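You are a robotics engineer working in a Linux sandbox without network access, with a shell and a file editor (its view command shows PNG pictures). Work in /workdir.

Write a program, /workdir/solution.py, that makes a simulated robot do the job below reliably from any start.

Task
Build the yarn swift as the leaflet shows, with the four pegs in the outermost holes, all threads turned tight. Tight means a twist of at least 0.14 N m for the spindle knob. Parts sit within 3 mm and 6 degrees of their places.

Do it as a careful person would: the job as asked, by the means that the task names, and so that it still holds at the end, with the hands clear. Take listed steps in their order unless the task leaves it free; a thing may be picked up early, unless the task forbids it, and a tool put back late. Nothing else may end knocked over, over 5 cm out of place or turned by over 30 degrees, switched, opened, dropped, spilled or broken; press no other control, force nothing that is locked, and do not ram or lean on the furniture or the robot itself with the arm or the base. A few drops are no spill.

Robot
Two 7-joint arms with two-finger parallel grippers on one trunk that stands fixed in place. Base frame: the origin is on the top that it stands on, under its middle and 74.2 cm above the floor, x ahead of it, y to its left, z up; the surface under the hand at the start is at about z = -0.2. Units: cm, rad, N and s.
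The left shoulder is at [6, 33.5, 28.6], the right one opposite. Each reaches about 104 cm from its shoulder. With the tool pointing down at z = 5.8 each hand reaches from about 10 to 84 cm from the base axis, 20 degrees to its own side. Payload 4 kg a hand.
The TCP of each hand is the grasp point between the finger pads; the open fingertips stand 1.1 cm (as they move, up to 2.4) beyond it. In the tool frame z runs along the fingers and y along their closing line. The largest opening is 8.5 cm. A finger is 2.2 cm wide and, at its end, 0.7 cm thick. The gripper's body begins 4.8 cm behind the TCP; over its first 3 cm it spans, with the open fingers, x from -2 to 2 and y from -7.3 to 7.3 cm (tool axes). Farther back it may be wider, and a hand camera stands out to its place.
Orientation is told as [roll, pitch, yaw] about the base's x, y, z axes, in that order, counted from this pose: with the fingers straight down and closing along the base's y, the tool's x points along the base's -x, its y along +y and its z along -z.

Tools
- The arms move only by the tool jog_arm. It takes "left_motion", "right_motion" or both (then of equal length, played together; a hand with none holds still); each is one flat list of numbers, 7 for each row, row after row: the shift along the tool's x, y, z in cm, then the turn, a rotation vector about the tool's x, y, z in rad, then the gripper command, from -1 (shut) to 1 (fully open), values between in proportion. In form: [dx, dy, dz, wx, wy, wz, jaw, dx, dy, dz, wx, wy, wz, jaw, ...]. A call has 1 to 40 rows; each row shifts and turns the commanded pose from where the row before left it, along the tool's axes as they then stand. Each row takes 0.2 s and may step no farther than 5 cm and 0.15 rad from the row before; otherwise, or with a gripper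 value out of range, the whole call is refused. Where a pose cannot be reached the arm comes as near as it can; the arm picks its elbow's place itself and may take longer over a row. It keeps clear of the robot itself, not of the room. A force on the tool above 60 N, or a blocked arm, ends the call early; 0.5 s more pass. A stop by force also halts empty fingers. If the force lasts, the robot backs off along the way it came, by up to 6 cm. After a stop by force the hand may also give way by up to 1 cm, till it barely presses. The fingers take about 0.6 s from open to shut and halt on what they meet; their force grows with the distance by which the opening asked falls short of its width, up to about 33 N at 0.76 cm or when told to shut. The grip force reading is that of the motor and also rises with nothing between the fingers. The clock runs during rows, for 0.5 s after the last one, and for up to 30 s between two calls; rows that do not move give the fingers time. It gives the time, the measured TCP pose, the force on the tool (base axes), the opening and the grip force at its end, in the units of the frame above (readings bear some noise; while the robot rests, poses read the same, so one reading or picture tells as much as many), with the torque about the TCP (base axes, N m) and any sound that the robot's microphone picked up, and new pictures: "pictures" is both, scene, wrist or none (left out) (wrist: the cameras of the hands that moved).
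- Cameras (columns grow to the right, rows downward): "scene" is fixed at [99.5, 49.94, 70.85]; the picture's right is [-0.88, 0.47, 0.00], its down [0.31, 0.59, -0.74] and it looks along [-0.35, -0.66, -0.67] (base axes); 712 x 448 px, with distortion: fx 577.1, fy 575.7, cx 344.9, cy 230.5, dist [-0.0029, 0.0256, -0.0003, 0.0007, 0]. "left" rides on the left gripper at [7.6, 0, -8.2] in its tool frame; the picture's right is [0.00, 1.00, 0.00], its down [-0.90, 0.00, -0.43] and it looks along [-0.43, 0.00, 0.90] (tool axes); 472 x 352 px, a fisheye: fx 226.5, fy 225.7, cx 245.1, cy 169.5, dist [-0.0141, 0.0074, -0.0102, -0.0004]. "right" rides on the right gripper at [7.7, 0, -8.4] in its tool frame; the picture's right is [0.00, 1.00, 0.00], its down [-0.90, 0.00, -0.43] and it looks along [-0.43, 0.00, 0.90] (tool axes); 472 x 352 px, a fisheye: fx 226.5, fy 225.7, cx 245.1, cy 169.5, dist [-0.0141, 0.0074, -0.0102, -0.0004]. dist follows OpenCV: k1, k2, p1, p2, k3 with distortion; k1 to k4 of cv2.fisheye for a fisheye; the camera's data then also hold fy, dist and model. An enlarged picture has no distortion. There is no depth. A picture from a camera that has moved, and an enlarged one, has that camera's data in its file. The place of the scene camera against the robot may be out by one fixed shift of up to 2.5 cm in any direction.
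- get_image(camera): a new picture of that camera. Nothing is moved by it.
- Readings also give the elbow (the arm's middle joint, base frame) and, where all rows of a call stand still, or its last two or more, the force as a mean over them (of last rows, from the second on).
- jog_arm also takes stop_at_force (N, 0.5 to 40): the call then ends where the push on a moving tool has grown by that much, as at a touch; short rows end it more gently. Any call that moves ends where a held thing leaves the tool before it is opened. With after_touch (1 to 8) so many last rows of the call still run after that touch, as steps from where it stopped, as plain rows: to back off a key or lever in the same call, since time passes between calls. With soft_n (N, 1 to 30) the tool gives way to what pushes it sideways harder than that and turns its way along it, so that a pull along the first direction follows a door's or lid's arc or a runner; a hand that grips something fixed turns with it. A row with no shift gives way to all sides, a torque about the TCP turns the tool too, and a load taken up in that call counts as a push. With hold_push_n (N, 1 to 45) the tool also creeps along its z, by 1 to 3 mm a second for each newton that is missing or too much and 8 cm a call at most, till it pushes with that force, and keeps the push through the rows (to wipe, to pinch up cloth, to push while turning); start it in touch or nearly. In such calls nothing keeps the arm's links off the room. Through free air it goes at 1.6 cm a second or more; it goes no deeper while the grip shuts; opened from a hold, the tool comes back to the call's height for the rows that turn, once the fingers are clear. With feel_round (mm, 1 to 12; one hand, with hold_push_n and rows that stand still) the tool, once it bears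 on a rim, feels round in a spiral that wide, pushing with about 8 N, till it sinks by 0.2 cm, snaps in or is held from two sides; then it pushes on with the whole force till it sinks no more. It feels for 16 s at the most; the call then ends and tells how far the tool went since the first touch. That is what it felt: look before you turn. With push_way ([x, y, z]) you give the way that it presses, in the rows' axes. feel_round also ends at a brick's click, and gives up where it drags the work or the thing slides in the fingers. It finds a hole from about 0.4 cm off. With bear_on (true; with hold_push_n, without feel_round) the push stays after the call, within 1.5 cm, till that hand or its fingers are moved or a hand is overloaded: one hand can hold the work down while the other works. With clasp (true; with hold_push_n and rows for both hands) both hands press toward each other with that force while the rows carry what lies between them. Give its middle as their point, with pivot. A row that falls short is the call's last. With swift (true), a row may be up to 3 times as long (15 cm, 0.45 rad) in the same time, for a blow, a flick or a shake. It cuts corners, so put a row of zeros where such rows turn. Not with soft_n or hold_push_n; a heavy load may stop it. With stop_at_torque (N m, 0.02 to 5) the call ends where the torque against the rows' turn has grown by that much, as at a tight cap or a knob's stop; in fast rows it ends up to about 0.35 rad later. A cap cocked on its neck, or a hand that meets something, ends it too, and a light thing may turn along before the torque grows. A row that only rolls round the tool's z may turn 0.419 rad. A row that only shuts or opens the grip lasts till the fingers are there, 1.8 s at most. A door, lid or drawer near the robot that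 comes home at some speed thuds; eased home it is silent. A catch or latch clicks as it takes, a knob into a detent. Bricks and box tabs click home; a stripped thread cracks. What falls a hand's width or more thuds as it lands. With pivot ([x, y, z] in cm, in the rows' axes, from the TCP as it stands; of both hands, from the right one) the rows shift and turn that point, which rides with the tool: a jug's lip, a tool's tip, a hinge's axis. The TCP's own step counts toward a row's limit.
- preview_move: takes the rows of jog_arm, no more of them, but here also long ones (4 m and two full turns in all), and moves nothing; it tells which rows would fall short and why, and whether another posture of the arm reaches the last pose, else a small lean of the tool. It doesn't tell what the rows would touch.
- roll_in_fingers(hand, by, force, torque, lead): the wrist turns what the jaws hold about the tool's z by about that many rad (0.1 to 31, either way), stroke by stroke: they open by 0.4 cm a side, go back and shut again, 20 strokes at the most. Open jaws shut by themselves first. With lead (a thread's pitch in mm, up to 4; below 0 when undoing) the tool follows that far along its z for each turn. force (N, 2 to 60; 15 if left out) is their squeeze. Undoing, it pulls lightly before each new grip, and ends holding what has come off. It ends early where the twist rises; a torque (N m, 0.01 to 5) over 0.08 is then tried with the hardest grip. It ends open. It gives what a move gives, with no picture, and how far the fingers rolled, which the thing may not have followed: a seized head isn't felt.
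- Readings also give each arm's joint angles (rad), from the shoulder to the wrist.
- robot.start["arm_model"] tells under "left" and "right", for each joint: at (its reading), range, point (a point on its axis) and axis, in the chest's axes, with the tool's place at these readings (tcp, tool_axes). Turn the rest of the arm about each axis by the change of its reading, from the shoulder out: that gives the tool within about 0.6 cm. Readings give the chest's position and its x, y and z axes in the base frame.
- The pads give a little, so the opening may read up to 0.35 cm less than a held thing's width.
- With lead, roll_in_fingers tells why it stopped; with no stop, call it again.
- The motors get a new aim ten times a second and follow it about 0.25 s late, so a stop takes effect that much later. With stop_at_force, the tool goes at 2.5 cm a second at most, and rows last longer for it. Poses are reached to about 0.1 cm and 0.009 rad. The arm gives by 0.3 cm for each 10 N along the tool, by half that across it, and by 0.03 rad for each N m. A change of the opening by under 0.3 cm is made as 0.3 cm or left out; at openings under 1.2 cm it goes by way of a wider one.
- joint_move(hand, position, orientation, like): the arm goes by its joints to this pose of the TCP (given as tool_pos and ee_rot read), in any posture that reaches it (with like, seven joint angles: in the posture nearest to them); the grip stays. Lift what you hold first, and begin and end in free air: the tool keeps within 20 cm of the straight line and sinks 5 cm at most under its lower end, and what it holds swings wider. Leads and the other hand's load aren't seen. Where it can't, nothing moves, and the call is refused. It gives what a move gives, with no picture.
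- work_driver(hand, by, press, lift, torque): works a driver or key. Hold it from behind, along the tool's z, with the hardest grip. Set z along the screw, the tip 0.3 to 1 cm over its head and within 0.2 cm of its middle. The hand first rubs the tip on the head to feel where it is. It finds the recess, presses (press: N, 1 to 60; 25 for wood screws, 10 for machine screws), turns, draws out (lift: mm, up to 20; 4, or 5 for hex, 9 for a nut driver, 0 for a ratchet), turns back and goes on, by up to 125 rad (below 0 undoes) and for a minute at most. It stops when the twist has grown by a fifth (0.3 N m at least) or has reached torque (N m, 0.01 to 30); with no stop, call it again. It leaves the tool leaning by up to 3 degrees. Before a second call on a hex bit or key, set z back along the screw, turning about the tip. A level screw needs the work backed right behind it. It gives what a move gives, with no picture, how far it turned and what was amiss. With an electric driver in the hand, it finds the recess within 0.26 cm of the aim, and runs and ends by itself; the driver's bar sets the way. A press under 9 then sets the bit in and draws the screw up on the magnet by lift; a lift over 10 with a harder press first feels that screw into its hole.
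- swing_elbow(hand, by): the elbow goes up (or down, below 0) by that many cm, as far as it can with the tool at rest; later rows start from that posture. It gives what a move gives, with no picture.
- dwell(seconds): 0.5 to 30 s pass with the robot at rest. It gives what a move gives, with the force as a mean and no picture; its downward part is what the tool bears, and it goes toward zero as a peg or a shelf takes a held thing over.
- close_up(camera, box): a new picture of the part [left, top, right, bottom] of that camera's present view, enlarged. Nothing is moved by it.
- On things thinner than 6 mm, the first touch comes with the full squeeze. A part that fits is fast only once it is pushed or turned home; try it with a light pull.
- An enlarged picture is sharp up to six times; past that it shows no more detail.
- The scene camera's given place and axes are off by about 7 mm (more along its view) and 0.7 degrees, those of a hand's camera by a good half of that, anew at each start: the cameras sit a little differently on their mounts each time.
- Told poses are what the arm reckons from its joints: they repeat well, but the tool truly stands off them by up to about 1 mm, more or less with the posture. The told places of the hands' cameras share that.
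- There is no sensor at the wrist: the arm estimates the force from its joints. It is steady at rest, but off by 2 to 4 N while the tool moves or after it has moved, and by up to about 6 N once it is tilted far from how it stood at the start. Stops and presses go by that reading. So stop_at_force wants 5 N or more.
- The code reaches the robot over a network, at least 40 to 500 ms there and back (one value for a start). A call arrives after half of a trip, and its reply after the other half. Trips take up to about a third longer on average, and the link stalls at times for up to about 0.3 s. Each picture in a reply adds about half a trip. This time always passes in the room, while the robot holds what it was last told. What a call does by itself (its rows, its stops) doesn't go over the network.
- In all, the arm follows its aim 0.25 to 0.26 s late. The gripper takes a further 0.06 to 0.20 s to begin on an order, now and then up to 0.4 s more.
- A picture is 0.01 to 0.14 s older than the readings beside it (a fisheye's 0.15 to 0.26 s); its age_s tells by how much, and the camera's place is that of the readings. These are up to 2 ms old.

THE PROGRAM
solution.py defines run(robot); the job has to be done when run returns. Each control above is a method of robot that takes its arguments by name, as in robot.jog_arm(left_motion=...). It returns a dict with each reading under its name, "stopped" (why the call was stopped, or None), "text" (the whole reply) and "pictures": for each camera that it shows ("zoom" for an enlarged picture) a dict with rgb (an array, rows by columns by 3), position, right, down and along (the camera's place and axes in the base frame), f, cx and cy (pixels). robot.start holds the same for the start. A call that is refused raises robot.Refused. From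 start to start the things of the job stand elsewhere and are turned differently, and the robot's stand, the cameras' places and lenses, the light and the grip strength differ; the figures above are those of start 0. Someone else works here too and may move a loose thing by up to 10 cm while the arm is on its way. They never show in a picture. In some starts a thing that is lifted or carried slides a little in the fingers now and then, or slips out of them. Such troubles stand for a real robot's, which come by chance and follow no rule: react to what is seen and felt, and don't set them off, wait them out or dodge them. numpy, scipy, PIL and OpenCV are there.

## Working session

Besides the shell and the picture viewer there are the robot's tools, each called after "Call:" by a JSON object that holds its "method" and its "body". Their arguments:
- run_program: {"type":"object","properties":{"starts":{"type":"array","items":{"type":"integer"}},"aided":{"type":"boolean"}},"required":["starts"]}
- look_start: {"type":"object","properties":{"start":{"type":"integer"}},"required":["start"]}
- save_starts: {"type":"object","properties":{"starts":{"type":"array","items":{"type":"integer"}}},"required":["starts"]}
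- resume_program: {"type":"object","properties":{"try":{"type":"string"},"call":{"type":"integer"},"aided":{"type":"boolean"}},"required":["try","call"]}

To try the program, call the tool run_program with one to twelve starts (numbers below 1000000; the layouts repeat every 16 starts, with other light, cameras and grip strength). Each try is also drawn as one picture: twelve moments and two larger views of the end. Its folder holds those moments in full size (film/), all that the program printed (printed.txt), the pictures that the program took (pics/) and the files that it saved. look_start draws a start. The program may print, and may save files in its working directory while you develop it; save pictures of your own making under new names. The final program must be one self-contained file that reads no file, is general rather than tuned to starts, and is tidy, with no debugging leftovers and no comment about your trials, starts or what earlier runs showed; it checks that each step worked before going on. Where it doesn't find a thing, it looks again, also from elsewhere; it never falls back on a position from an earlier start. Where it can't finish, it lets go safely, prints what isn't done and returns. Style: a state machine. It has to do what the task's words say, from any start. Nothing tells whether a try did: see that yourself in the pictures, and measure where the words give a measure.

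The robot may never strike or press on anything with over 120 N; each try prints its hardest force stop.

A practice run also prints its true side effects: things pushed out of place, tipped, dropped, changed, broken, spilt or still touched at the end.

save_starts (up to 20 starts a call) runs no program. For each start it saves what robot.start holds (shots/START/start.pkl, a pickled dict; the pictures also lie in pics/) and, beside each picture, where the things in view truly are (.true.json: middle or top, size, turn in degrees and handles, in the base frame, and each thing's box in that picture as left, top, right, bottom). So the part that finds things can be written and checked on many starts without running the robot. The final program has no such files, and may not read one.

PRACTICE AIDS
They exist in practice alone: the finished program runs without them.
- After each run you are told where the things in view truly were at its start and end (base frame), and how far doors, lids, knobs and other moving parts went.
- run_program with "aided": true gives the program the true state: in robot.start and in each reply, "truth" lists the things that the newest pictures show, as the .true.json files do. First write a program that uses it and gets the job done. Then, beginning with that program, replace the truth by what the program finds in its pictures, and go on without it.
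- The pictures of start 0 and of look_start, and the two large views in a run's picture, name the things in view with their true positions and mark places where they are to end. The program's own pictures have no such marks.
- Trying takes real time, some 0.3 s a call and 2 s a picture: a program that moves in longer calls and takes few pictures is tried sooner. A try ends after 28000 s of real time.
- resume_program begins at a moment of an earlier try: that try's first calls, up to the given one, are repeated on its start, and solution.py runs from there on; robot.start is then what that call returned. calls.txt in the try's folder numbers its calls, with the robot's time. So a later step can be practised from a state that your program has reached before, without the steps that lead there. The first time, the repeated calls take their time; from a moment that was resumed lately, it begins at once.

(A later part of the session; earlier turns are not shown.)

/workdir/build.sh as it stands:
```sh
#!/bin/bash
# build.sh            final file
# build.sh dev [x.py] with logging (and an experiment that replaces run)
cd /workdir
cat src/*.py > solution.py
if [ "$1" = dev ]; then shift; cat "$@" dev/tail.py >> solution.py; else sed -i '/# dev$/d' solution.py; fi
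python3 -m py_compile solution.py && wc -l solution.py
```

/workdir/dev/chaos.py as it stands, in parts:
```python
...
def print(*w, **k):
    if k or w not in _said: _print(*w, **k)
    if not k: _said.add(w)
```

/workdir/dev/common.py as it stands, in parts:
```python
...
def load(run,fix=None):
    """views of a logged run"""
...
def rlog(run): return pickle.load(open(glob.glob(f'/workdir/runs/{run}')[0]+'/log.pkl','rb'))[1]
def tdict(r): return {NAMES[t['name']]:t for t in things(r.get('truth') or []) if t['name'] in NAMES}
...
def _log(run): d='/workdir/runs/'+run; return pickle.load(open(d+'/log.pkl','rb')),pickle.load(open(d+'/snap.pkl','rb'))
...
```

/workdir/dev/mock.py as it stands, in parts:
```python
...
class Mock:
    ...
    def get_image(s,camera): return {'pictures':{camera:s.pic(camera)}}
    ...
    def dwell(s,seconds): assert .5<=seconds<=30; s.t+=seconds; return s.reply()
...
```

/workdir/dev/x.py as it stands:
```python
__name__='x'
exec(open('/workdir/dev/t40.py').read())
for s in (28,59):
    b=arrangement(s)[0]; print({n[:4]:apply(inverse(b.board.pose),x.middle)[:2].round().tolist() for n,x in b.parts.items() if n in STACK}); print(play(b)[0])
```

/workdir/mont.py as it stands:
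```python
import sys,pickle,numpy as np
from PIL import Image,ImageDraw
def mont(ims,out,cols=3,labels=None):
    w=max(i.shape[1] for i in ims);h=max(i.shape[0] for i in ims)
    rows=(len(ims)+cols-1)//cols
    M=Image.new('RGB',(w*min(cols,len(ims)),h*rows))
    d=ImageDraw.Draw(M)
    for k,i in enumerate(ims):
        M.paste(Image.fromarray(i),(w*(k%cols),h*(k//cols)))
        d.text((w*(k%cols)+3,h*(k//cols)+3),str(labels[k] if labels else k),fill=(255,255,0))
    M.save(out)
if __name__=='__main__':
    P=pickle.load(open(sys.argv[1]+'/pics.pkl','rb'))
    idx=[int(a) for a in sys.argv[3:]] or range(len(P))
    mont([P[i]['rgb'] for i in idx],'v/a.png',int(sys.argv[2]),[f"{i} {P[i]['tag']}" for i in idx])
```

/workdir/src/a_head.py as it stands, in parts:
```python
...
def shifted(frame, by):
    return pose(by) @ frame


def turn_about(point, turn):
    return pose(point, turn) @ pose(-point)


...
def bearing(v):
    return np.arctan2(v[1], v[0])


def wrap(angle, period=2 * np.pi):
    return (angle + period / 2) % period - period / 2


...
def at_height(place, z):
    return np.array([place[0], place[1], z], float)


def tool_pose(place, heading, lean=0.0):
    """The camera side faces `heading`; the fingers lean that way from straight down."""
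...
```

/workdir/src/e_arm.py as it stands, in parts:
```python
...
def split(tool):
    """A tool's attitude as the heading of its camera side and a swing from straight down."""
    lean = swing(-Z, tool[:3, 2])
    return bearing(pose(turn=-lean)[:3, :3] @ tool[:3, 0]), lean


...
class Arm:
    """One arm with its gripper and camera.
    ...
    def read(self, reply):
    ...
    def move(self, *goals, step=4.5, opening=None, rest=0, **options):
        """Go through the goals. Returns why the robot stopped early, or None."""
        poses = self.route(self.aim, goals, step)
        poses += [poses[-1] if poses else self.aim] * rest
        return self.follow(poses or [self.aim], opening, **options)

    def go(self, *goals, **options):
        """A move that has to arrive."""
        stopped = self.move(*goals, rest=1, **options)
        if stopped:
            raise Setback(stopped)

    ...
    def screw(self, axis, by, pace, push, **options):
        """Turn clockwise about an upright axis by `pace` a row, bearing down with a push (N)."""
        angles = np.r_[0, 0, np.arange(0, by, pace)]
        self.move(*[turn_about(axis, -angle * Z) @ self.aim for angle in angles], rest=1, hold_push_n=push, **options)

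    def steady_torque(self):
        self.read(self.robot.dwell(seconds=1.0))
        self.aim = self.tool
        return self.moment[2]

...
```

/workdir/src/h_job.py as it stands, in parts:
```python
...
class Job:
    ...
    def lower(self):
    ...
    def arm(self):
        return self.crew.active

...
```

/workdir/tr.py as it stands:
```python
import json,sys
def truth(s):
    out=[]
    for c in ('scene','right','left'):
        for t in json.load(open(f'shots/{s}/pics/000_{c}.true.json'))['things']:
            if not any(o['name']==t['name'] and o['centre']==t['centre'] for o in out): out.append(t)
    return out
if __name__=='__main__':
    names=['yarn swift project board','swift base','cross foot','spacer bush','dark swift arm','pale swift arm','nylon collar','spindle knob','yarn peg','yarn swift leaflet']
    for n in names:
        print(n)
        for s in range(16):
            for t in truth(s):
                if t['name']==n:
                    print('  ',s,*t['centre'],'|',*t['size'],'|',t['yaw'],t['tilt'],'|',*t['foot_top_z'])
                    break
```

Call:
{"method": "run_program", "body": {"starts": [200,203,204,206,900004], "aided": true}}

```text
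start 200: the program ran to its end; ended at 1354 s after 595 calls; force stops 0; side effects: none; picture: runs/043_start200/film.png
truly, at the start (base frame, cm): cross foot middle [76.6, -3.9, 0.6], turned -89.0 degrees; spacer bush middle [64.7, -0.4, 1.4], turned -126.0 degrees; dark swift arm middle [54.3, -22.2, 1.0], turned 91.0 degrees; pale swift arm middle [47.0, -10.8, 1.0], turned -94.0 degrees; nylon collar middle [62.7, -31.5, 0.5], turned 172.0 degrees; yarn peg middle [69.9, 36.3, 5.7], turned 90.0 degrees; yarn peg middle [63.3, 36.3, 5.7], turned 90.0 degrees; yarn peg middle [56.8, 36.3, 5.7], turned 90.0 degrees; yarn peg middle [50.3, 36.4, 5.7], turned 90.0 degrees; spindle knob middle [68.1, -11.0, 1.1], turned 73.0 degrees; yarn swift leaflet middle [27.4, -16.8, 12.7], turned 99.0 degrees; swift base middle [60.1, 15.7, 4.4], turned 90.0 degrees; yarn swift project board middle [60.1, 1.7, 0.5], turned 90.0 degrees
truly, at the end (base frame, cm): cross foot middle [60.2, 15.4, 1.0], turned -180.0 degrees; spacer bush middle [60.3, 15.5, 3.2], turned -109.0 degrees; dark swift arm middle [60.2, 15.5, 5.5], turned 134.0 degrees; pale swift arm middle [60.2, 15.5, 5.5], turned 45.0 degrees; nylon collar middle [60.2, 15.5, 6.9], turned -149.0 degrees; yarn peg middle [72.0, 27.4, 10.1], turned 90.0 degrees; yarn peg middle [48.5, 27.5, 10.1], turned 14.0 degrees; yarn peg middle [71.9, 3.5, 10.1], turned 14.0 degrees; yarn peg middle [48.4, 3.6, 10.1], turned 76.0 degrees; spindle knob middle [60.2, 15.4, 8.5], turned 134.0 degrees; purple band t-shirt middle [41.5, -57.8, 3.5], its own corners (two of the hem, then the upper outer ends) [[54.6, -57.9, -0.4], [40.7, -60.3, -0.7], [51.8, -45.6, -0.8], [49.4, -64.2, -0.8]], the middle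 of its top edge [28.7, -54.9, -0.4], 13% lying open; duster middle [42.5, 57.6, 0.6], its own corners [[48.2, 55.6, 0.4], [47.6, 63.8, -0.8], [34.4, 51.1, -0.8], [39.6, 43.9, -0.6]], 32% lying open
pale arm: stopped in row 4 (left hand): the held thing left the tool; the commanded pose is now the measured one
knob: it is no longer where it was
The swift is built.
real 1800 cpu 153 calls 595 from 4152

start 203: the program ran to its end; ended at 975 s after 503 calls; force stops 0; side effects: wj amp knob tipped; wj amp knob on the floor; picture: runs/043_start203/film.png
truly, at the start (base frame, cm): cross foot middle [69.0, -27.5, 1.1], turned 95.0 degrees; spacer bush middle [63.3, -25.4, 1.5], turned 112.0 degrees; dark swift arm middle [50.7, -5.9, 1.1], turned -84.0 degrees; pale swift arm middle [46.4, -24.3, 1.1], turned 95.0 degrees; nylon collar middle [72.8, -15.0, 0.7], turned 158.0 degrees; yarn peg middle [62.8, 32.7, 6.0], turned 95.0 degrees; yarn peg middle [56.1, 32.1, 6.0], turned 95.0 degrees; yarn peg middle [49.4, 31.4, 6.0], turned 95.0 degrees; yarn peg middle [42.7, 30.8, 6.0], turned 95.0 degrees; spindle knob middle [61.3, -15.5, 1.2], turned 126.0 degrees; yarn swift leaflet middle [25.9, -23.8, 12.3], turned 103.0 degrees; swift base middle [54.8, 10.4, 4.6], turned 95.0 degrees; yarn swift project board middle [56.1, -4.0, 0.7], turned 95.0 degrees; duster middle [33.3, 50.0, 0.7], its own corners [[39.3, 48.5, 0.4], [37.9, 56.6, -0.7], [25.9, 42.7, -0.7], [31.8, 36.1, -0.5]], 32% lying open
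truly, at the end (base frame, cm): cross foot middle [55.0, 10.5, 1.1], turned 5.0 degrees; spacer bush middle [55.0, 10.6, 3.5], turned -157.0 degrees; dark swift arm middle [55.1, 10.6, 5.8], turned -41.0 degrees; pale swift arm middle [55.1, 10.6, 5.8], turned 49.0 degrees; nylon collar middle [55.0, 10.6, 7.2], turned 171.0 degrees; yarn peg middle [42.1, 22.1, 10.6], turned 64.0 degrees; yarn peg middle [66.6, 23.6, 10.6], turned 48.0 degrees; yarn peg middle [43.5, -2.5, 10.6], turned 79.0 degrees; yarn peg middle [68.1, -0.9, 10.6], turned 19.0 degrees; spindle knob middle [55.0, 10.5, 8.9], turned 104.0 degrees; purple band t-shirt middle [43.3, -65.0, 3.6], its own corners (two of the hem, then the upper outer ends) [[56.3, -63.8, -0.3], [42.8, -67.5, -0.6], [52.4, -51.8, -0.7], [51.8, -70.6, -0.7]], the middle of its top edge [30.3, -63.3, -0.3], 13% lying open; duster middle [33.3, 50.0, 0.7], its own corners [[39.3, 48.5, 0.4], [37.9, 56.6, -0.7], [25.9, 42.7, -0.7], [31.8, 36.1, -0.5]], 32% lying open; yarn swift leaflet middle [25.9, -23.8, 12.3], turned 103.0 degrees
The swift is built.
real 1379 cpu 126 calls 503 from 4173

start 204: the program ran to its end; ended at 1019 s after 557 calls; force stops 0; side effects: none; picture: runs/043_start204/film.png
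truly, at the start (base frame, cm): cross foot middle [72.8, -4.4, 1.0], turned 91.0 degrees; spacer bush middle [70.8, 11.7, 1.8], turned 38.0 degrees; dark swift arm middle [65.3, 2.8, 1.4], turned 93.0 degrees; pale swift arm middle [45.0, -1.9, 1.4], turned 85.0 degrees; nylon collar middle [59.9, -8.4, 0.9], turned 32.0 degrees; yarn peg middle [65.4, 45.3, 6.1], turned 91.0 degrees; yarn peg middle [58.8, 45.2, 6.1], turned 91.0 degrees; yarn peg middle [52.2, 45.1, 6.1], turned 91.0 degrees; yarn peg middle [45.7, 45.0, 6.1], turned 91.0 degrees; spindle knob middle [53.0, -18.4, 1.5], turned -148.0 degrees; yarn swift project board middle [56.0, 10.2, 0.9], turned 91.0 degrees; yarn swift leaflet middle [22.1, 0.6, 12.3], turned 73.0 degrees; swift base middle [55.8, 24.3, 4.8], turned 91.0 degrees
truly, at the end (base frame, cm): cross foot middle [55.9, 24.3, 1.4], turned 0.0 degrees; dark swift arm middle [55.9, 24.3, 5.9], turned -44.0 degrees; pale swift arm middle [55.9, 24.3, 5.9], turned -134.0 degrees; nylon collar middle [55.9, 24.3, 7.3], turned 64.0 degrees; yarn peg middle [67.6, 36.5, 10.6], turned 62.0 degrees; yarn peg middle [43.7, 35.9, 10.6], turned 91.0 degrees; yarn peg middle [68.1, 12.6, 10.6], turned 106.0 degrees; yarn peg middle [44.2, 12.0, 10.6], turned 138.0 degrees; spindle knob middle [55.9, 24.3, 9.0], turned -115.0 degrees; purple band t-shirt middle [38.2, -49.5, 3.9], its own corners (two of the hem, then the upper outer ends) [[51.2, -49.4, 0.0], [37.4, -52.0, -0.3], [48.3, -37.1, -0.4], [46.2, -55.8, -0.4]], the middle of its top edge [25.3, -46.8, 0.0], 13% lying open; duster middle [37.6, 66.0, 1.0], its own corners [[43.4, 64.0, 0.8], [42.8, 72.1, -0.4], [29.7, 59.3, -0.4], [35.0, 52.2, -0.2]], 32% lying open; swift base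 middle [55.9, 24.3, 4.8], turned 89.0 degrees
knob: it is no longer where it was
The swift is built.
real 1390 cpu 143 calls 557 from 4155

start 206: the program ran to its end; ended at 1068 s after 510 calls; force stops 0; side effects: none; picture: runs/043_start206/film.png
truly, at the start (base frame, cm): cross foot middle [68.0, -36.4, 1.6], turned 90.0 degrees; spacer bush middle [63.5, -27.3, 2.0], turned 80.0 degrees; dark swift arm middle [53.4, -31.1, 1.6], turned 90.0 degrees; pale swift arm middle [46.4, -31.1, 1.6], turned 90.0 degrees; nylon collar middle [61.3, -14.1, 1.2], turned -64.0 degrees; yarn peg middle [67.9, 22.7, 6.4], turned 90.0 degrees; yarn peg middle [61.3, 22.7, 6.4], turned 90.0 degrees; yarn peg middle [54.7, 22.8, 6.4], turned 90.0 degrees; yarn peg middle [48.1, 22.8, 6.4], turned 90.0 degrees; spindle knob middle [73.2, -27.7, 1.7], turned 34.0 degrees; yarn swift leaflet middle [27.7, -31.4, 13.6], turned 93.0 degrees; swift base middle [57.9, 1.8, 5.0], turned 90.0 degrees; yarn swift project board middle [57.8, -12.3, 1.2], turned 90.0 degrees
truly, at the end (base frame, cm): cross foot middle [58.1, 1.9, 1.6], turned -179.0 degrees; spacer bush middle [58.2, 1.9, 3.9], turned 155.0 degrees; dark swift arm middle [58.2, 2.0, 6.2], turned -46.0 degrees; pale swift arm middle [58.2, 2.0, 6.1], turned 44.0 degrees; nylon collar middle [58.2, 1.9, 7.6], turned -44.0 degrees; yarn peg middle [46.3, 14.1, 10.9], turned 44.0 degrees; yarn peg middle [70.3, 13.8, 10.9], turned 60.0 degrees; yarn peg middle [46.1, -10.0, 10.9], turned 15.0 degrees; yarn peg middle [70.0, -10.2, 10.9], turned 58.0 degrees; spindle knob middle [58.2, 1.9, 9.3], turned 14.0 degrees; duster middle [40.5, 43.7, 1.3], its own corners [[46.2, 41.6, 1.0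], [45.7, 49.8, -0.2], [32.4, 37.2, -0.2], [37.6, 30.0, 0.0]], 32% lying open; yarn swift leaflet middle [27.7, -31.4, 13.6], turned 93.0 degrees; purple band t-shirt middle [38.9, -71.7, 4.1], its own corners (two of the hem, then the upper outer ends) [[52.0, -71.8, 0.2], [38.2, -74.2, -0.1], [49.3, -59.5, -0.1], [46.8, -78.2, -0.1]], the middle of its top edge [26.1, -68.8, 0.3], 13% lying open
The swift is built.
real 1537 cpu 117 calls 510 from 4172

start 900004: the program ran to its end; ended at 1210 s after 514 calls; force stops 0; side effects: none; picture: runs/043_start900004/film.png
truly, at the start (base frame, cm): cross foot middle [68.9, -16.8, 1.6], turned 95.0 degrees; spacer bush middle [61.1, 1.6, 2.0], turned 68.0 degrees; dark swift arm middle [53.7, -12.8, 1.6], turned 95.0 degrees; pale swift arm middle [46.6, -13.4, 1.6], turned 95.0 degrees; nylon collar middle [69.7, 2.6, 1.1], turned 1.0 degrees; yarn peg middle [63.3, 42.9, 6.4], turned 95.0 degrees; yarn peg middle [56.7, 42.4, 6.4], turned 95.0 degrees; yarn peg middle [50.0, 41.8, 6.4], turned 95.0 degrees; yarn peg middle [43.3, 41.2, 6.4], turned 95.0 degrees; spindle knob middle [61.6, -24.9, 1.7], turned 113.0 degrees; purple band t-shirt middle [43.0, -54.2, 4.0], its own corners (two of the hem, then the upper outer ends) [[56.0, -53.2, 0.1], [42.4, -56.8, -0.2], [52.2, -41.2, -0.2], [51.4, -60.0, -0.2]], the middle of its top edge [30.0, -52.5, 0.2], 13% lying open; swift base middle [55.2, 20.9, 5.0], turned 95.0 degrees; yarn swift project board middle [56.4, 6.6, 1.1], turned 95.0 degrees; folded purple t-shirt middle [61.4, -83.3, 2.6], turned 96.0 degrees; folded purple t-shirt middle [60.7, -82.7, 0.6], turned 94.0 degrees; duster middle [34.0, 60.9, 1.2], its own corners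 [[40.0, 59.3, 0.9], [38.7, 67.4, -0.3], [26.6, 53.6, -0.3], [32.4, 46.9, -0.1]], 32% lying open
truly, at the end (base frame, cm): cross foot middle [55.3, 20.9, 1.6], turned -178.0 degrees; dark swift arm middle [55.3, 20.9, 6.2], turned 137.0 degrees; pale swift arm middle [55.3, 21.0, 6.2], turned -133.0 degrees; nylon collar middle [55.3, 20.9, 7.6], turned 23.0 degrees; yarn peg middle [42.7, 32.7, 11.0], turned 62.0 degrees; yarn peg middle [67.1, 33.5, 10.9], turned 122.0 degrees; yarn peg middle [43.5, 8.4, 10.9], turned 137.0 degrees; yarn peg middle [67.9, 9.2, 11.0], turned 107.0 degrees; spindle knob middle [55.3, 20.9, 9.3], turned 28.0 degrees; purple band t-shirt middle [43.0, -54.2, 4.0], its own corners (two of the hem, then the upper outer ends) [[56.0, -53.2, 0.1], [42.4, -56.8, -0.2], [52.2, -41.2, -0.2], [51.4, -60.0, -0.2]], the middle of its top edge [30.0, -52.5, 0.2], 13% lying open; duster middle [34.0, 60.9, 1.2], its own corners [[40.0, 59.3, 0.9], [38.7, 67.4, -0.3], [26.6, 53.6, -0.3], [32.4, 46.9, -0.1]], 32% lying open
cross foot: it is no longer where it was
The swift is built.
real 1576 cpu 134 calls 514 from 4156
```

```bash
cd /workdir && sed -n '326,356p' runs/037_start203/calls.txt | tr '\n' ';'; echo; sed -n '410,456p' runs/037_start204/calls.txt | tr '\n' ';'; cat > solution.py <<'E'
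def run(robot):
    s = robot.start
    print(s.get('stopped'))
    for h in ('left', 'right'):
        print(h, *[s.get(f'{h}_{k}') for k in ('tool_pos', 'ee_rot', 'force', 'moment', 'finger_gap')])
    r = robot.dwell(seconds=1.0)
    print(r['left_moment'], r['right_moment'])
E
```

```text
326 642.9 s jog_arm;327 652.4 s jog_arm;328 654.4 s jog_arm;329 656.0 s dwell;330 657.6 s jog_arm;331 659.2 s dwell;332 667.0 s jog_arm;333 668.0 s jog_arm;334 669.2 s jog_arm;335 678.2 s jog_arm;336 680.3 s jog_arm;337 681.9 s dwell;338 683.5 s jog_arm;339 685.1 s dwell;340 692.9 s jog_arm;341 693.9 s jog_arm;342 695.1 s jog_arm;343 700.5 s jog_arm;344 702.5 s jog_arm;345 704.1 s dwell;346 705.6 s jog_arm;347 707.2 s dwell;348 708.4 s jog_arm;349 709.4 s jog_arm;350 710.6 s jog_arm;351 712.6 s jog_arm;352 714.2 s dwell;353 715.8 s jog_arm;354 717.4 s dwell;355 718.5 s jog_arm;356 720.3 s jog_arm;
410 773.3 s jog_arm;411 781.4 s jog_arm;412 783.4 s jog_arm;413 785.0 s dwell;414 786.4 s jog_arm;415 787.9 s dwell;416 795.7 s jog_arm;417 796.6 s jog_arm;418 799.0 s jog_arm;419 801.3 s jog_arm;420 803.3 s jog_arm;421 804.8 s dwell;422 807.2 s jog_arm;423 808.7 s dwell;424 809.9 s jog_arm;425 810.8 s jog_arm;426 811.8 s jog_arm;427 813.2 s jog_arm;428 815.1 s jog_arm;429 816.7 s dwell;430 818.0 s jog_arm;431 819.6 s dwell;432 820.8 s jog_arm;433 821.7 s jog_arm;434 823.4 s jog_arm;435 825.3 s jog_arm;436 826.9 s dwell;437 828.4 s jog_arm;438 830.0 s dwell;439 831.1 s jog_arm;440 832.1 s jog_arm;441 833.2 s jog_arm;442 836.1 s jog_arm;443 838.0 s jog_arm;444 839.6 s dwell;445 841.1 s jog_arm;446 842.7 s dwell;447 843.9 s jog_arm;448 844.8 s jog_arm;449 846.0 s jog_arm;450 847.9 s jog_arm;451 849.5 s dwell;452 850.8 s jog_arm;453 852.4 s dwell;454 853.4 s jog_arm;455 855.1 s jog_arm;456 855.2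 s close_up;
```

Call:
{"method": "resume_program", "body": {"try": "037_start203", "call": 343}}

```text
start 203: the program ran to its end; ended at 702 s after 1 calls; force stops 0; side effects: wj amp knob tipped; wj amp knob on the floor; wj swift knob is still touched; picture: runs/044_start203/film.png
truly, at the start (base frame, cm): cross foot middle [69.0, -27.5, 1.1], turned 95.0 degrees; spacer bush middle [63.3, -25.4, 1.5], turned 112.0 degrees; dark swift arm middle [50.7, -5.9, 1.1], turned -84.0 degrees; pale swift arm middle [46.4, -24.3, 1.1], turned 95.0 degrees; nylon collar middle [72.8, -15.0, 0.7], turned 158.0 degrees; yarn peg middle [62.8, 32.7, 6.0], turned 95.0 degrees; yarn peg middle [56.1, 32.1, 6.0], turned 95.0 degrees; yarn peg middle [49.4, 31.4, 6.0], turned 95.0 degrees; yarn peg middle [42.7, 30.8, 6.0], turned 95.0 degrees; spindle knob middle [61.3, -15.5, 1.2], turned 126.0 degrees; yarn swift leaflet middle [25.9, -23.8, 12.3], turned 103.0 degrees; swift base middle [54.8, 10.4, 4.6], turned 95.0 degrees; yarn swift project board middle [56.1, -4.0, 0.7], turned 95.0 degrees; duster middle [33.3, 50.0, 0.7], its own corners [[39.3, 48.5, 0.4], [37.9, 56.6, -0.7], [25.9, 42.7, -0.7], [31.8, 36.1, -0.5]], 32% lying open
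truly, at the end (base frame, cm): cross foot middle [55.0, 10.4, 1.1], turned -32.0 degrees; spacer bush middle [55.0, 10.4, 3.5], turned 105.0 degrees; dark swift arm middle [55.0, 10.4, 5.8], turned -76.0 degrees; pale swift arm middle [55.0, 10.4, 5.8], turned 14.0 degrees; nylon collar middle [55.0, 10.4, 7.2], turned 136.0 degrees; yarn peg middle [62.9, 32.7, 6.0], turned 95.0 degrees; yarn peg middle [56.2, 32.1, 6.0], turned 95.0 degrees; yarn peg middle [49.4, 31.5, 6.0], turned 95.0 degrees; yarn peg middle [42.7, 30.8, 6.0], turned 95.0 degrees; spindle knob middle [55.0, 10.4, 8.9], turned 68.0 degrees; swift base middle [55.0, 10.4, 4.6], turned 59.0 degrees; yarn swift project board middle [56.2, -4.0, 0.7], turned 95.0 degrees; duster middle [33.3, 50.0, 0.7], its own corners [[39.3, 48.5, 0.4], [37.9, 56.6, -0.7], [25.9, 42.7, -0.7], [31.8, 36.1, -0.5]], 32% lying open; yarn swift leaflet middle [25.9, -23.8, 12.3], turned 103.0 degrees
stopped in row 20 (right hand): the torque grew by the amount asked; the commanded pose is now the measured one
left [46.02, 49.93, 35.61] [-0.002, 0.002, 2.541] [1.2, 0.6, 1.8] [0.03, 0.01, -0.01] 8.47
right [55.05, 10.39, 10.48] [0.002, 0.002, -2.339] [-0.6, 0.2, 1.5] [0.11, 0.1, -0.04] 3.23
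[0.03, -0.01, -0.01] [0.09, 0.1, -0.01]
```

```bash
cd /workdir; cat > dev/t49.py <<'E'
exec(open('dev/common.py').read())
import os
for run in sys.argv[1:]:
  log=_log(run)[0][1]; print(run)
  for i,(n,kw,r,tag) in enumerate(log):
    if not tag.startswith('screw') or 'stop_at_torque' not in kw: continue
    h='left' if 'left_motion' in kw else 'right'; T=tdict(r); T0=tdict(log[i-1][2])
    print(' ',i,h[0],len(kw[h+'_motion'])//7,(r['stopped'] or '')[11:18],'F0',log[i-1][2][h+'_force'][2],'M0',log[i-1][2][h+'_moment'][2],'F',r[h+'_force'][2],'M',r[h+'_moment'][2],'| dw',log[i+2][2][h+'_force'][2],log[i+2][2][h+'_moment'][2],'open',log[i+4][2][h+'_force'][2],log[i+4][2][h+'_moment'][2],'dz',round(r[h+'_tool_pos'][2]-log[i-1][2][h+'_tool_pos'][2],2),'gap',r[h+'_finger_gap'],'base',T.get('base',{}).get('yaw'))
E
python3 dev/t49.py 036_start81 043_start203 036_start88
```

```text
036_start81
  267 l 21  F0 1.1 M0 0.09 F 9.1 M -0.05 | dw 8.8 -0.01 open 1.4 -0.04 dz -0.01 gap 3.19 base 85.0
  275 l 38  F0 2.1 M0 -0.01 F 8.2 M -0.12 | dw 11.8 -0.05 open 1.4 -0.08 dz -0.08 gap 3.19 base 85.0
  283 l 38  F0 1.2 M0 -0.01 F 8.6 M -0.03 | dw 10.8 -0.12 open 1.2 -0.13 dz -0.1 gap 3.19 base 85.0
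  291 l 38  F0 1.6 M0 -0.03 F 10.1 M 0.02 | dw 10.2 0.02 open 0.5 -0.04 dz -0.14 gap 3.19 base 85.0
  299 l 38  F0 2.5 M0 0.04 F 10.1 M 0.03 | dw 11.5 -0.07 open 1.9 -0.08 dz -0.11 gap 3.19 base 85.0
  307 l 38  F0 0.3 M0 -0.05 F 9.0 M -0.06 | dw 11.6 -0.05 open 1.9 -0.11 dz -0.13 gap 3.19 base 85.0
  315 l 38  F0 2.6 M0 -0.01 F 11.0 M 0.07 | dw 10.7 0.0 open 1.0 -0.02 dz -0.14 gap 3.19 base 85.0
  323 l 38 row 18  F0 3.0 M0 0.08 F 1.3 M -0.15 | dw 10.1 0.39 open 0.9 0.05 dz -0.17 gap 3.12 base 77.0
043_start203
  272 r 20 row 8 ( F0 2.8 M0 -0.01 F 3.2 M 0.11 | dw 9.5 0.05 open 1.0 0.04 dz -0.02 gap 3.19 base 96.0
  280 r 14  F0 0.2 M0 0.04 F 8.5 M 0.02 | dw 11.9 -0.04 open 1.6 -0.06 dz -0.04 gap 3.19 base 95.0
  288 r 38  F0 1.7 M0 0.07 F 7.3 M 0.11 | dw 11.6 0.08 open 1.0 0.06 dz -0.11 gap 3.19 base 95.0
  296 r 38  F0 1.1 M0 0.08 F 9.1 M 0.03 | dw 12.0 0.05 open 1.2 0.03 dz -0.12 gap 3.19 base 95.0
  304 r 38  F0 0.1 M0 0.01 F 8.9 M 0.06 | dw 11.7 0.16 open 0.7 0.14 dz -0.09 gap 3.19 base 95.0
  312 r 38  F0 1.5 M0 0.08 F 8.2 M 0.02 | dw 12.9 0.02 open 1.4 0.0 dz -0.08 gap 3.19 base 95.0
  320 r 38  F0 4.9 M0 0.03 F 9.6 M 0.11 | dw 11.2 -0.01 open 0.6 -0.04 dz -0.11 gap 3.19 base 95.0
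  328 r 38 row 7 ( F0 1.2 M0 0.01 F 1.9 M 0.09 | dw 11.1 0.13 open 1.0 0.11 dz -0.01 gap 3.19 base 95.0
  336 r 34  F0 1.5 M0 0.06 F 8.7 M 0.01 | dw 10.5 -0.03 open 1.0 -0.05 dz -0.09 gap 3.19 base 95.0
  344 r 38 row 14  F0 1.0 M0 -0.03 F 1.1 M -0.05 | dw 10.5 0.31 open 0.8 0.13 dz -0.03 gap 3.17 base 99.0
036_start88
  280 l 21  F0 -1.2 M0 0.18 F 7.6 M 0.19 | dw 10.5 0.15 open 0.4 0.12 dz -0.06 gap 3.08 base 90.0
  288 l 38  F0 0.7 M0 0.14 F 8.5 M -0.03 | dw 12.1 -0.01 open -0.5 0.02 dz -0.08 gap 3.08 base 90.0
  296 l 38 row 6 ( F0 0.5 M0 0.02 F -0.3 M 0.16 | dw 9.9 0.22 open -0.8 0.17 dz -0.02 gap 3.08 base 90.0
  304 l 34  F0 0.8 M0 0.14 F 11.9 M 0.03 | dw 10.9 0.18 open 0.4 0.17 dz -0.07 gap 3.08 base 90.0
  312 l 38 row 6 ( F0 1.5 M0 0.0 F 0.4 M 0.12 | dw 11.6 -0.03 open 0.1 -0.05 dz -0.02 gap 3.12 base 90.0
  320 l 35 row 21  F0 -0.4 M0 0.12 F -0.3 M 0.1 | dw 11.3 0.24 open -0.1 0.2 dz -0.01 gap 3.12 base 90.0
  328 l 18  F0 -0.2 M0 0.16 F 10.1 M -0.02 | dw 11.6 -0.05 open 0.2 -0.09 dz -0.04 gap 3.12 base 90.0
  336 l 38  F0 0.7 M0 0.13 F 10.1 M 0.07 | dw 11.6 0.04 open 1.1 0.05 dz -0.1 gap 3.16 base 90.0
  344 l 38 row 6 ( F0 0.6 M0 0.03 F 0.7 M 0.12 | dw 10.5 0.3 open -1.2 0.27 dz -0.01 gap 3.16 base 90.0
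  352 l 36  F0 0.3 M0 0.23 F 8.4 M 0.08 | dw 9.3 0.13 open 0.1 0.08 dz -0.09 gap 3.16 base 90.0
  360 l 38 row 11  F0 0.8 M0 0.09 F -0.7 M 0.02 | dw 12.5 0.17 open 0.8 0.17 dz -0.05 gap 3.16 base 90.0
  368 l 30  F0 0.4 M0 0.09 F 10.6 M 0.08 | dw 11.3 0.06 open 0.2 0.06 dz -0.12 gap 3.16 base 90.0
  376 l 38  F0 0.9 M0 0.12 F 8.8 M 0.01 | dw 11.5 0.06 open 0.1 0.01 dz -0.07 gap 3.16 base 90.0
  384 l 38 row 13  F0 0.5 M0 0.09 F -0.1 M 0.28 | dw 10.0 0.12 open 0.1 0.12 dz -0.02 gap 3.16 base 90.0
  392 l 28 row 24  F0 -0.5 M0 0.05 F -0.2 M 0.16 | dw 12.4 0.19 open 0.9 0.17 dz -0.08 gap 3.16 base 90.0
  400 l 8  F0 -0.3 M0 0.17 F 8.4 M 0.06 | dw 12.1 0.08 open -0.6 0.07 dz -0.03 gap 3.16 base 90.0
  408 l 38 row 35  F0 -0.3 M0 0.05 F 1.0 M -0.12 | dw 11.2 0.4 open -0.1 0.02 dz -0.21 gap 3.04 base 90.0
```

```bash
cd /workdir && cat > dev/x2.py <<'E'

import pickle
def run(robot):
    start, log = pickle.load(open('/workdir/runs/043_start203/log.pkl', 'rb')); del log
    now = robot.start; robot.start = start; arm = Arm(robot, 'right'); arm.read(now); arm.aim = arm.tool; arm.opening = 0
    robot.get_image(camera='scene')
    def T():
        r = robot.log[-1][2]; t = r['truth']; t = t['things'] if isinstance(t, dict) else t
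        return [next(x for x in t if x['name'] == n) for n in ('swift base', 'spindle knob')]
    z = arm.tool[2, 3]
    def regrip(tw):
        axis = np.array(T()[1]['centre'], float)
        arm.move(opening=4.8)
        grip = tool_pose(at_height(axis, z), bearing(axis - arm.shoulder) + tw)
        arm.go(shifted(arm.aim, Z), shifted(grip, Z)); arm.aim = arm.tool; arm.go(grip); arm.move(opening=0)
        return axis
    def confirm(axis, by, push):
        arm.screw(axis, by, 0.04, push); t = arm.steady_torque(); arm.move(opening=4.8); return round(t - arm.steady_torque(), 2)
    for k in range(18):
        push = (9, 13, 16)[k % 3]
        axis = regrip(-0.3)
        arm.move(*[turn_about(axis, a * Z) @ arm.aim for a in np.r_[0, 0, 0, 0, 0, np.arange(0, 1.6, 0.1)]], rest=1, hold_push_n=22)
        axis = regrip(1.5); b0, k0 = [x['yaw'] for x in T()]
        arm.screw(axis, 3.4, 0.135, push, stop_at_torque=0.19); st = (robot.log[-1][2]['stopped'] or '')[11:18]; b1, k1 = [x['yaw'] for x in T()]
        dz = arm.tool[2, 3] - z
        t = confirm(axis, 0.13, push); b2, k2 = [x['yaw'] for x in T()]
        print(push, st, 'base', wrap(b1 - b0, 360), wrap(b2 - b1, 360), 'knob', wrap(k1 - k0 + 90, 360) - 90, wrap(k2 - k1, 360), 'torque', t, round(dz, 2))
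    for push in (20, 26, 32):
        axis = regrip(0.5); b0, k0 = [x['yaw'] for x in T()]
        t = confirm(axis, 0.4, push); b2, k2 = [x['yaw'] for x in T()]
        print('strip', push, t, wrap(b2 - b0, 360), wrap(k2 - k0, 360))
    print({l for e in robot.log for l in e[2]['text'].split('\n') if 'sound' in l.lower() or 'crack' in l.lower()})
E
./build.sh dev dev/x2.py
```

```text
2025 solution.py
```

Call:
{"method": "resume_program", "body": {"try": "037_start203", "call": 343, "aided": true}}

```text
start 203: the program crashed; ended at 715 s after 8 calls; force stops 0; side effects: wj amp knob tipped; wj amp knob on the floor; picture: runs/045_start203/film.png
truly, at the start (base frame, cm): cross foot middle [69.0, -27.5, 1.1], turned 95.0 degrees; spacer bush middle [63.3, -25.4, 1.5], turned 112.0 degrees; dark swift arm middle [50.7, -5.9, 1.1], turned -84.0 degrees; pale swift arm middle [46.4, -24.3, 1.1], turned 95.0 degrees; nylon collar middle [72.8, -15.0, 0.7], turned 158.0 degrees; yarn peg middle [62.8, 32.7, 6.0], turned 95.0 degrees; yarn peg middle [56.1, 32.1, 6.0], turned 95.0 degrees; yarn peg middle [49.4, 31.4, 6.0], turned 95.0 degrees; yarn peg middle [42.7, 30.8, 6.0], turned 95.0 degrees; spindle knob middle [61.3, -15.5, 1.2], turned 126.0 degrees; yarn swift leaflet middle [25.9, -23.8, 12.3], turned 103.0 degrees; swift base middle [54.8, 10.4, 4.6], turned 95.0 degrees; yarn swift project board middle [56.1, -4.0, 0.7], turned 95.0 degrees; duster middle [33.3, 50.0, 0.7], its own corners [[39.3, 48.5, 0.4], [37.9, 56.6, -0.7], [25.9, 42.7, -0.7], [31.8, 36.1, -0.5]], 32% lying open
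truly, at the end (base frame, cm): cross foot middle [55.0, 10.4, 1.1], turned -32.0 degrees; spacer bush middle [55.0, 10.4, 3.5], turned 105.0 degrees; dark swift arm middle [55.0, 10.4, 5.8], turned -76.0 degrees; pale swift arm middle [55.0, 10.4, 5.8], turned 14.0 degrees; nylon collar middle [55.0, 10.4, 7.2], turned 136.0 degrees; yarn peg middle [62.9, 32.7, 6.0], turned 95.0 degrees; yarn peg middle [56.2, 32.1, 6.0], turned 95.0 degrees; yarn peg middle [49.4, 31.5, 6.0], turned 95.0 degrees; yarn peg middle [42.7, 30.8, 6.0], turned 95.0 degrees; spindle knob middle [54.9, 10.4, 9.0], turned 154.0 degrees; swift base middle [54.9, 10.4, 4.6], turned 58.0 degrees; yarn swift project board middle [56.2, -4.0, 0.7], turned 95.0 degrees; duster middle [33.3, 50.0, 0.7], its own corners [[39.3, 48.5, 0.4], [37.9, 56.6, -0.7], [25.9, 42.7, -0.7], [31.8, 36.1, -0.5]], 32% lying open; yarn swift leaflet middle [25.9, -23.8, 12.3], turned 103.0 degrees
real 39 cpu 1 calls 8 from 7561
Traceback (most recent call last):
  File "solution.py", line 2021, in run
    try: _run(L)
         ~~~~^^^
  File "solution.py", line 1986, in run
    axis = regrip(1.5); b0, k0 = [x['yaw'] for x in T()]
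  File "solution.py", line 1978, in regrip
    arm.go(shifted(arm.aim, Z), shifted(grip, Z)); arm.aim = arm.tool; arm.go(grip); arm.move(opening=0)
    ~~~~~~^^^^^^^^^^^^^^^^^^^^^^^^^^^^^^^^^^^^^^^
  File "solution.py", line 909, in go
    raise Setback(stopped)
<run_path>.Setback: the arm fell short
```

```bash
cd /workdir && python3 - <<'E'
exec(open('/workdir/dev/common.py').read())
for n,kw,r,t in rlog('045_start203')[1:]: print(n,r['right_tool_pos'],r['right_ee_rot'][2],r['right_force'],r['right_moment'],r['right_finger_gap'],r['stopped'],[k for k in kw if 'motion' not in k])
print(rlog('045_start203')[-3][2]['text'][:300])
E
```

```text
jog_arm [55.05, 10.39, 10.46] -2.339 [0.2, 0.1, 0.6] [0.12, 0.09, 0.03] 4.75 None []
jog_arm [54.98, 10.38, 11.43] -2.712 [0.7, 0.2, 1.2] [-0.02, 0.09, 0.08] 4.75 None []
jog_arm [55.05, 10.42, 10.5] -2.721 [1.1, -1.5, 1.2] [0.24, 0.16, 0.11] 4.75 None []
jog_arm [55.01, 10.42, 10.53] -2.721 [2.5, -1.2, 0.7] [0.19, 0.03, 0.15] 3.17 None []
jog_arm [54.97, 10.49, 10.55] -1.223 [-5.1, -6.5, 22.1] [-0.12, 0.28, -0.04] 3.17 None ['hold_push_n']
jog_arm [54.89, 10.47, 10.55] -1.222 [0.7, -0.7, 1.6] [0.17, 0.14, -0.02] 4.8 None []
jog_arm [55.06, 10.36, 9.86] -0.916 [-0.4, -1.1, 0.0] [0.31, 0.03, 0.1] 4.8 None []
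time_s: 711.3
left_tool_pos: [46.01, 49.93, 35.63]
left_ee_rot: [-0.004, 0.002, 2.541]
left_force: [1.0, 0.7, 1.7]
left_moment: [0.02, -0.02, 0.0]
left_finger_gap: 8.47
left_grip_force: 0.0
left_joint angles: [-0.199, 0.29, 0.288, 1.363, -0.08, 1.496, 1.082]
left_elbow: [17.89, 36.0, 68.81]
right_to
```

```bash
cd /workdir && sed -i 's/arm.go(shifted(arm.aim, Z), shifted(grip, Z));/arm.move(shifted(arm.aim, 2.5 * Z), shifted(grip, 2.5 * Z), rest=1); off.append(round(z + 2.5 - arm.tool[2, 3], 2));/; s/    z = arm.tool\[2, 3\]/    z = arm.tool[2, 3]; off = []/; s/round(dz, 2))/round(dz, 2), *off[-2:])/' dev/x2.py; ./build.sh dev dev/x2.py
```

```text
2025 solution.py
```

Call:
{"method": "resume_program", "body": {"try": "037_start203", "call": 343, "aided": true}}

```text
start 203: the program ran to its end; ended at 1222 s after 277 calls; force stops 0; side effects: wj amp knob tipped; wj amp knob on the floor; picture: runs/046_start203/film.png
truly, at the start (base frame, cm): cross foot middle [69.0, -27.5, 1.1], turned 95.0 degrees; spacer bush middle [63.3, -25.4, 1.5], turned 112.0 degrees; dark swift arm middle [50.7, -5.9, 1.1], turned -84.0 degrees; pale swift arm middle [46.4, -24.3, 1.1], turned 95.0 degrees; nylon collar middle [72.8, -15.0, 0.7], turned 158.0 degrees; yarn peg middle [62.8, 32.7, 6.0], turned 95.0 degrees; yarn peg middle [56.1, 32.1, 6.0], turned 95.0 degrees; yarn peg middle [49.4, 31.4, 6.0], turned 95.0 degrees; yarn peg middle [42.7, 30.8, 6.0], turned 95.0 degrees; spindle knob middle [61.3, -15.5, 1.2], turned 126.0 degrees; yarn swift leaflet middle [25.9, -23.8, 12.3], turned 103.0 degrees; swift base middle [54.8, 10.4, 4.6], turned 95.0 degrees; yarn swift project board middle [56.1, -4.0, 0.7], turned 95.0 degrees; duster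 middle [33.3, 50.0, 0.7], its own corners [[39.3, 48.5, 0.4], [37.9, 56.6, -0.7], [25.9, 42.7, -0.7], [31.8, 36.1, -0.5]], 32% lying open
truly, at the end (base frame, cm): cross foot middle [56.9, 12.7, 1.1], turned -21.0 degrees; spacer bush middle [56.9, 12.7, 3.5], turned 111.0 degrees; dark swift arm middle [56.9, 12.7, 5.8], turned -73.0 degrees; pale swift arm middle [56.9, 12.7, 5.8], turned 17.0 degrees; nylon collar middle [56.9, 12.7, 7.2], turned 139.0 degrees; yarn peg middle [63.1, 32.9, 6.0], turned 95.0 degrees; yarn peg middle [56.4, 32.3, 6.0], turned 95.0 degrees; yarn peg middle [49.7, 31.6, 6.0], turned 95.0 degrees; yarn peg middle [42.9, 31.0, 6.0], turned 95.0 degrees; spindle knob middle [56.9, 12.7, 8.9], turned 77.0 degrees; swift base middle [56.9, 12.7, 4.6], turned 68.0 degrees; yarn swift project board middle [56.3, -3.8, 0.7], turned 95.0 degrees; duster middle [33.3, 50.0, 0.7], its own corners [[39.3, 48.5, 0.4], [37.9, 56.6, -0.7], [25.9, 42.7, -0.7], [31.8, 36.1, -0.5]], 32% lying open
9 row 15  base 3.0 -5.0 knob -81.0 -6.0 torque 0.25 -0.04 0.0 1.63
13 row 13  base 0.0 0.0 knob -70.0 -6.0 torque 0.2 0.08 0.63 1.77
16 row 7 ( base 0.0 0.0 knob -25.0 -7.0 torque 0.02 -0.06 0.86 1.72
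9 row 21  base 2.0 0.0 knob -132.0 -6.0 torque 0.19 -0.04 0.94 1.57
13 row 6 ( base 0.0 0.0 knob -17.0 -7.0 torque 0.02 -0.03 0.61 1.63
16 row 21  base 2.0 -1.0 knob -133.0 -6.0 torque 0.21 -0.07 0.66 1.63
9 row 12  base 1.0 0.0 knob -60.0 -7.0 torque 0.14 -0.02 1.17 1.75
13 row 18  base -1.0 -5.0 knob -102.0 -5.0 torque 0.44 -0.05 0.53 1.68
16 row 13  base 1.0 0.0 knob -69.0 -6.0 torque 0.21 0.04 0.92 1.92
9 row 6 ( base 0.0 0.0 knob -18.0 -7.0 torque 0.03 -0.05 1.15 1.71
13 row 20  base 1.0 0.0 knob -117.0 -7.0 torque 0.14 0.0 0.55 1.63
16 row 17  base 1.0 -2.0 knob -100.0 -6.0 torque 0.2 -0.05 0.93 1.74
9 row 13  base 1.0 -1.0 knob -70.0 -6.0 torque 0.19 0.12 1.16 1.9
13 row 15  base 4.0 0.0 knob -72.0 -1.0 torque 0.0 -0.05 0.59 1.76
16 row 12  base 2.0 -1.0 knob -57.0 -6.0 torque 0.13 -0.01 0.94 1.85
9 row 16  base 2.0 -1.0 knob -90.0 -6.0 torque 0.17 -0.02 1.13 1.7
13 row 7 ( base 0.0 0.0 knob -22.0 -6.0 torque 0.03 0.01 0.65 1.78
16 row 21  base 1.0 -2.0 knob -131.0 -2.0 torque 0.29 -0.03 0.92 1.74
strip 20 0.33 -5.0 -5.0
strip 26 0.32 0.0 0.0
strip 32 0.26 0.0 0.0
set()
real 1219 cpu 2 calls 277 from 7766
```

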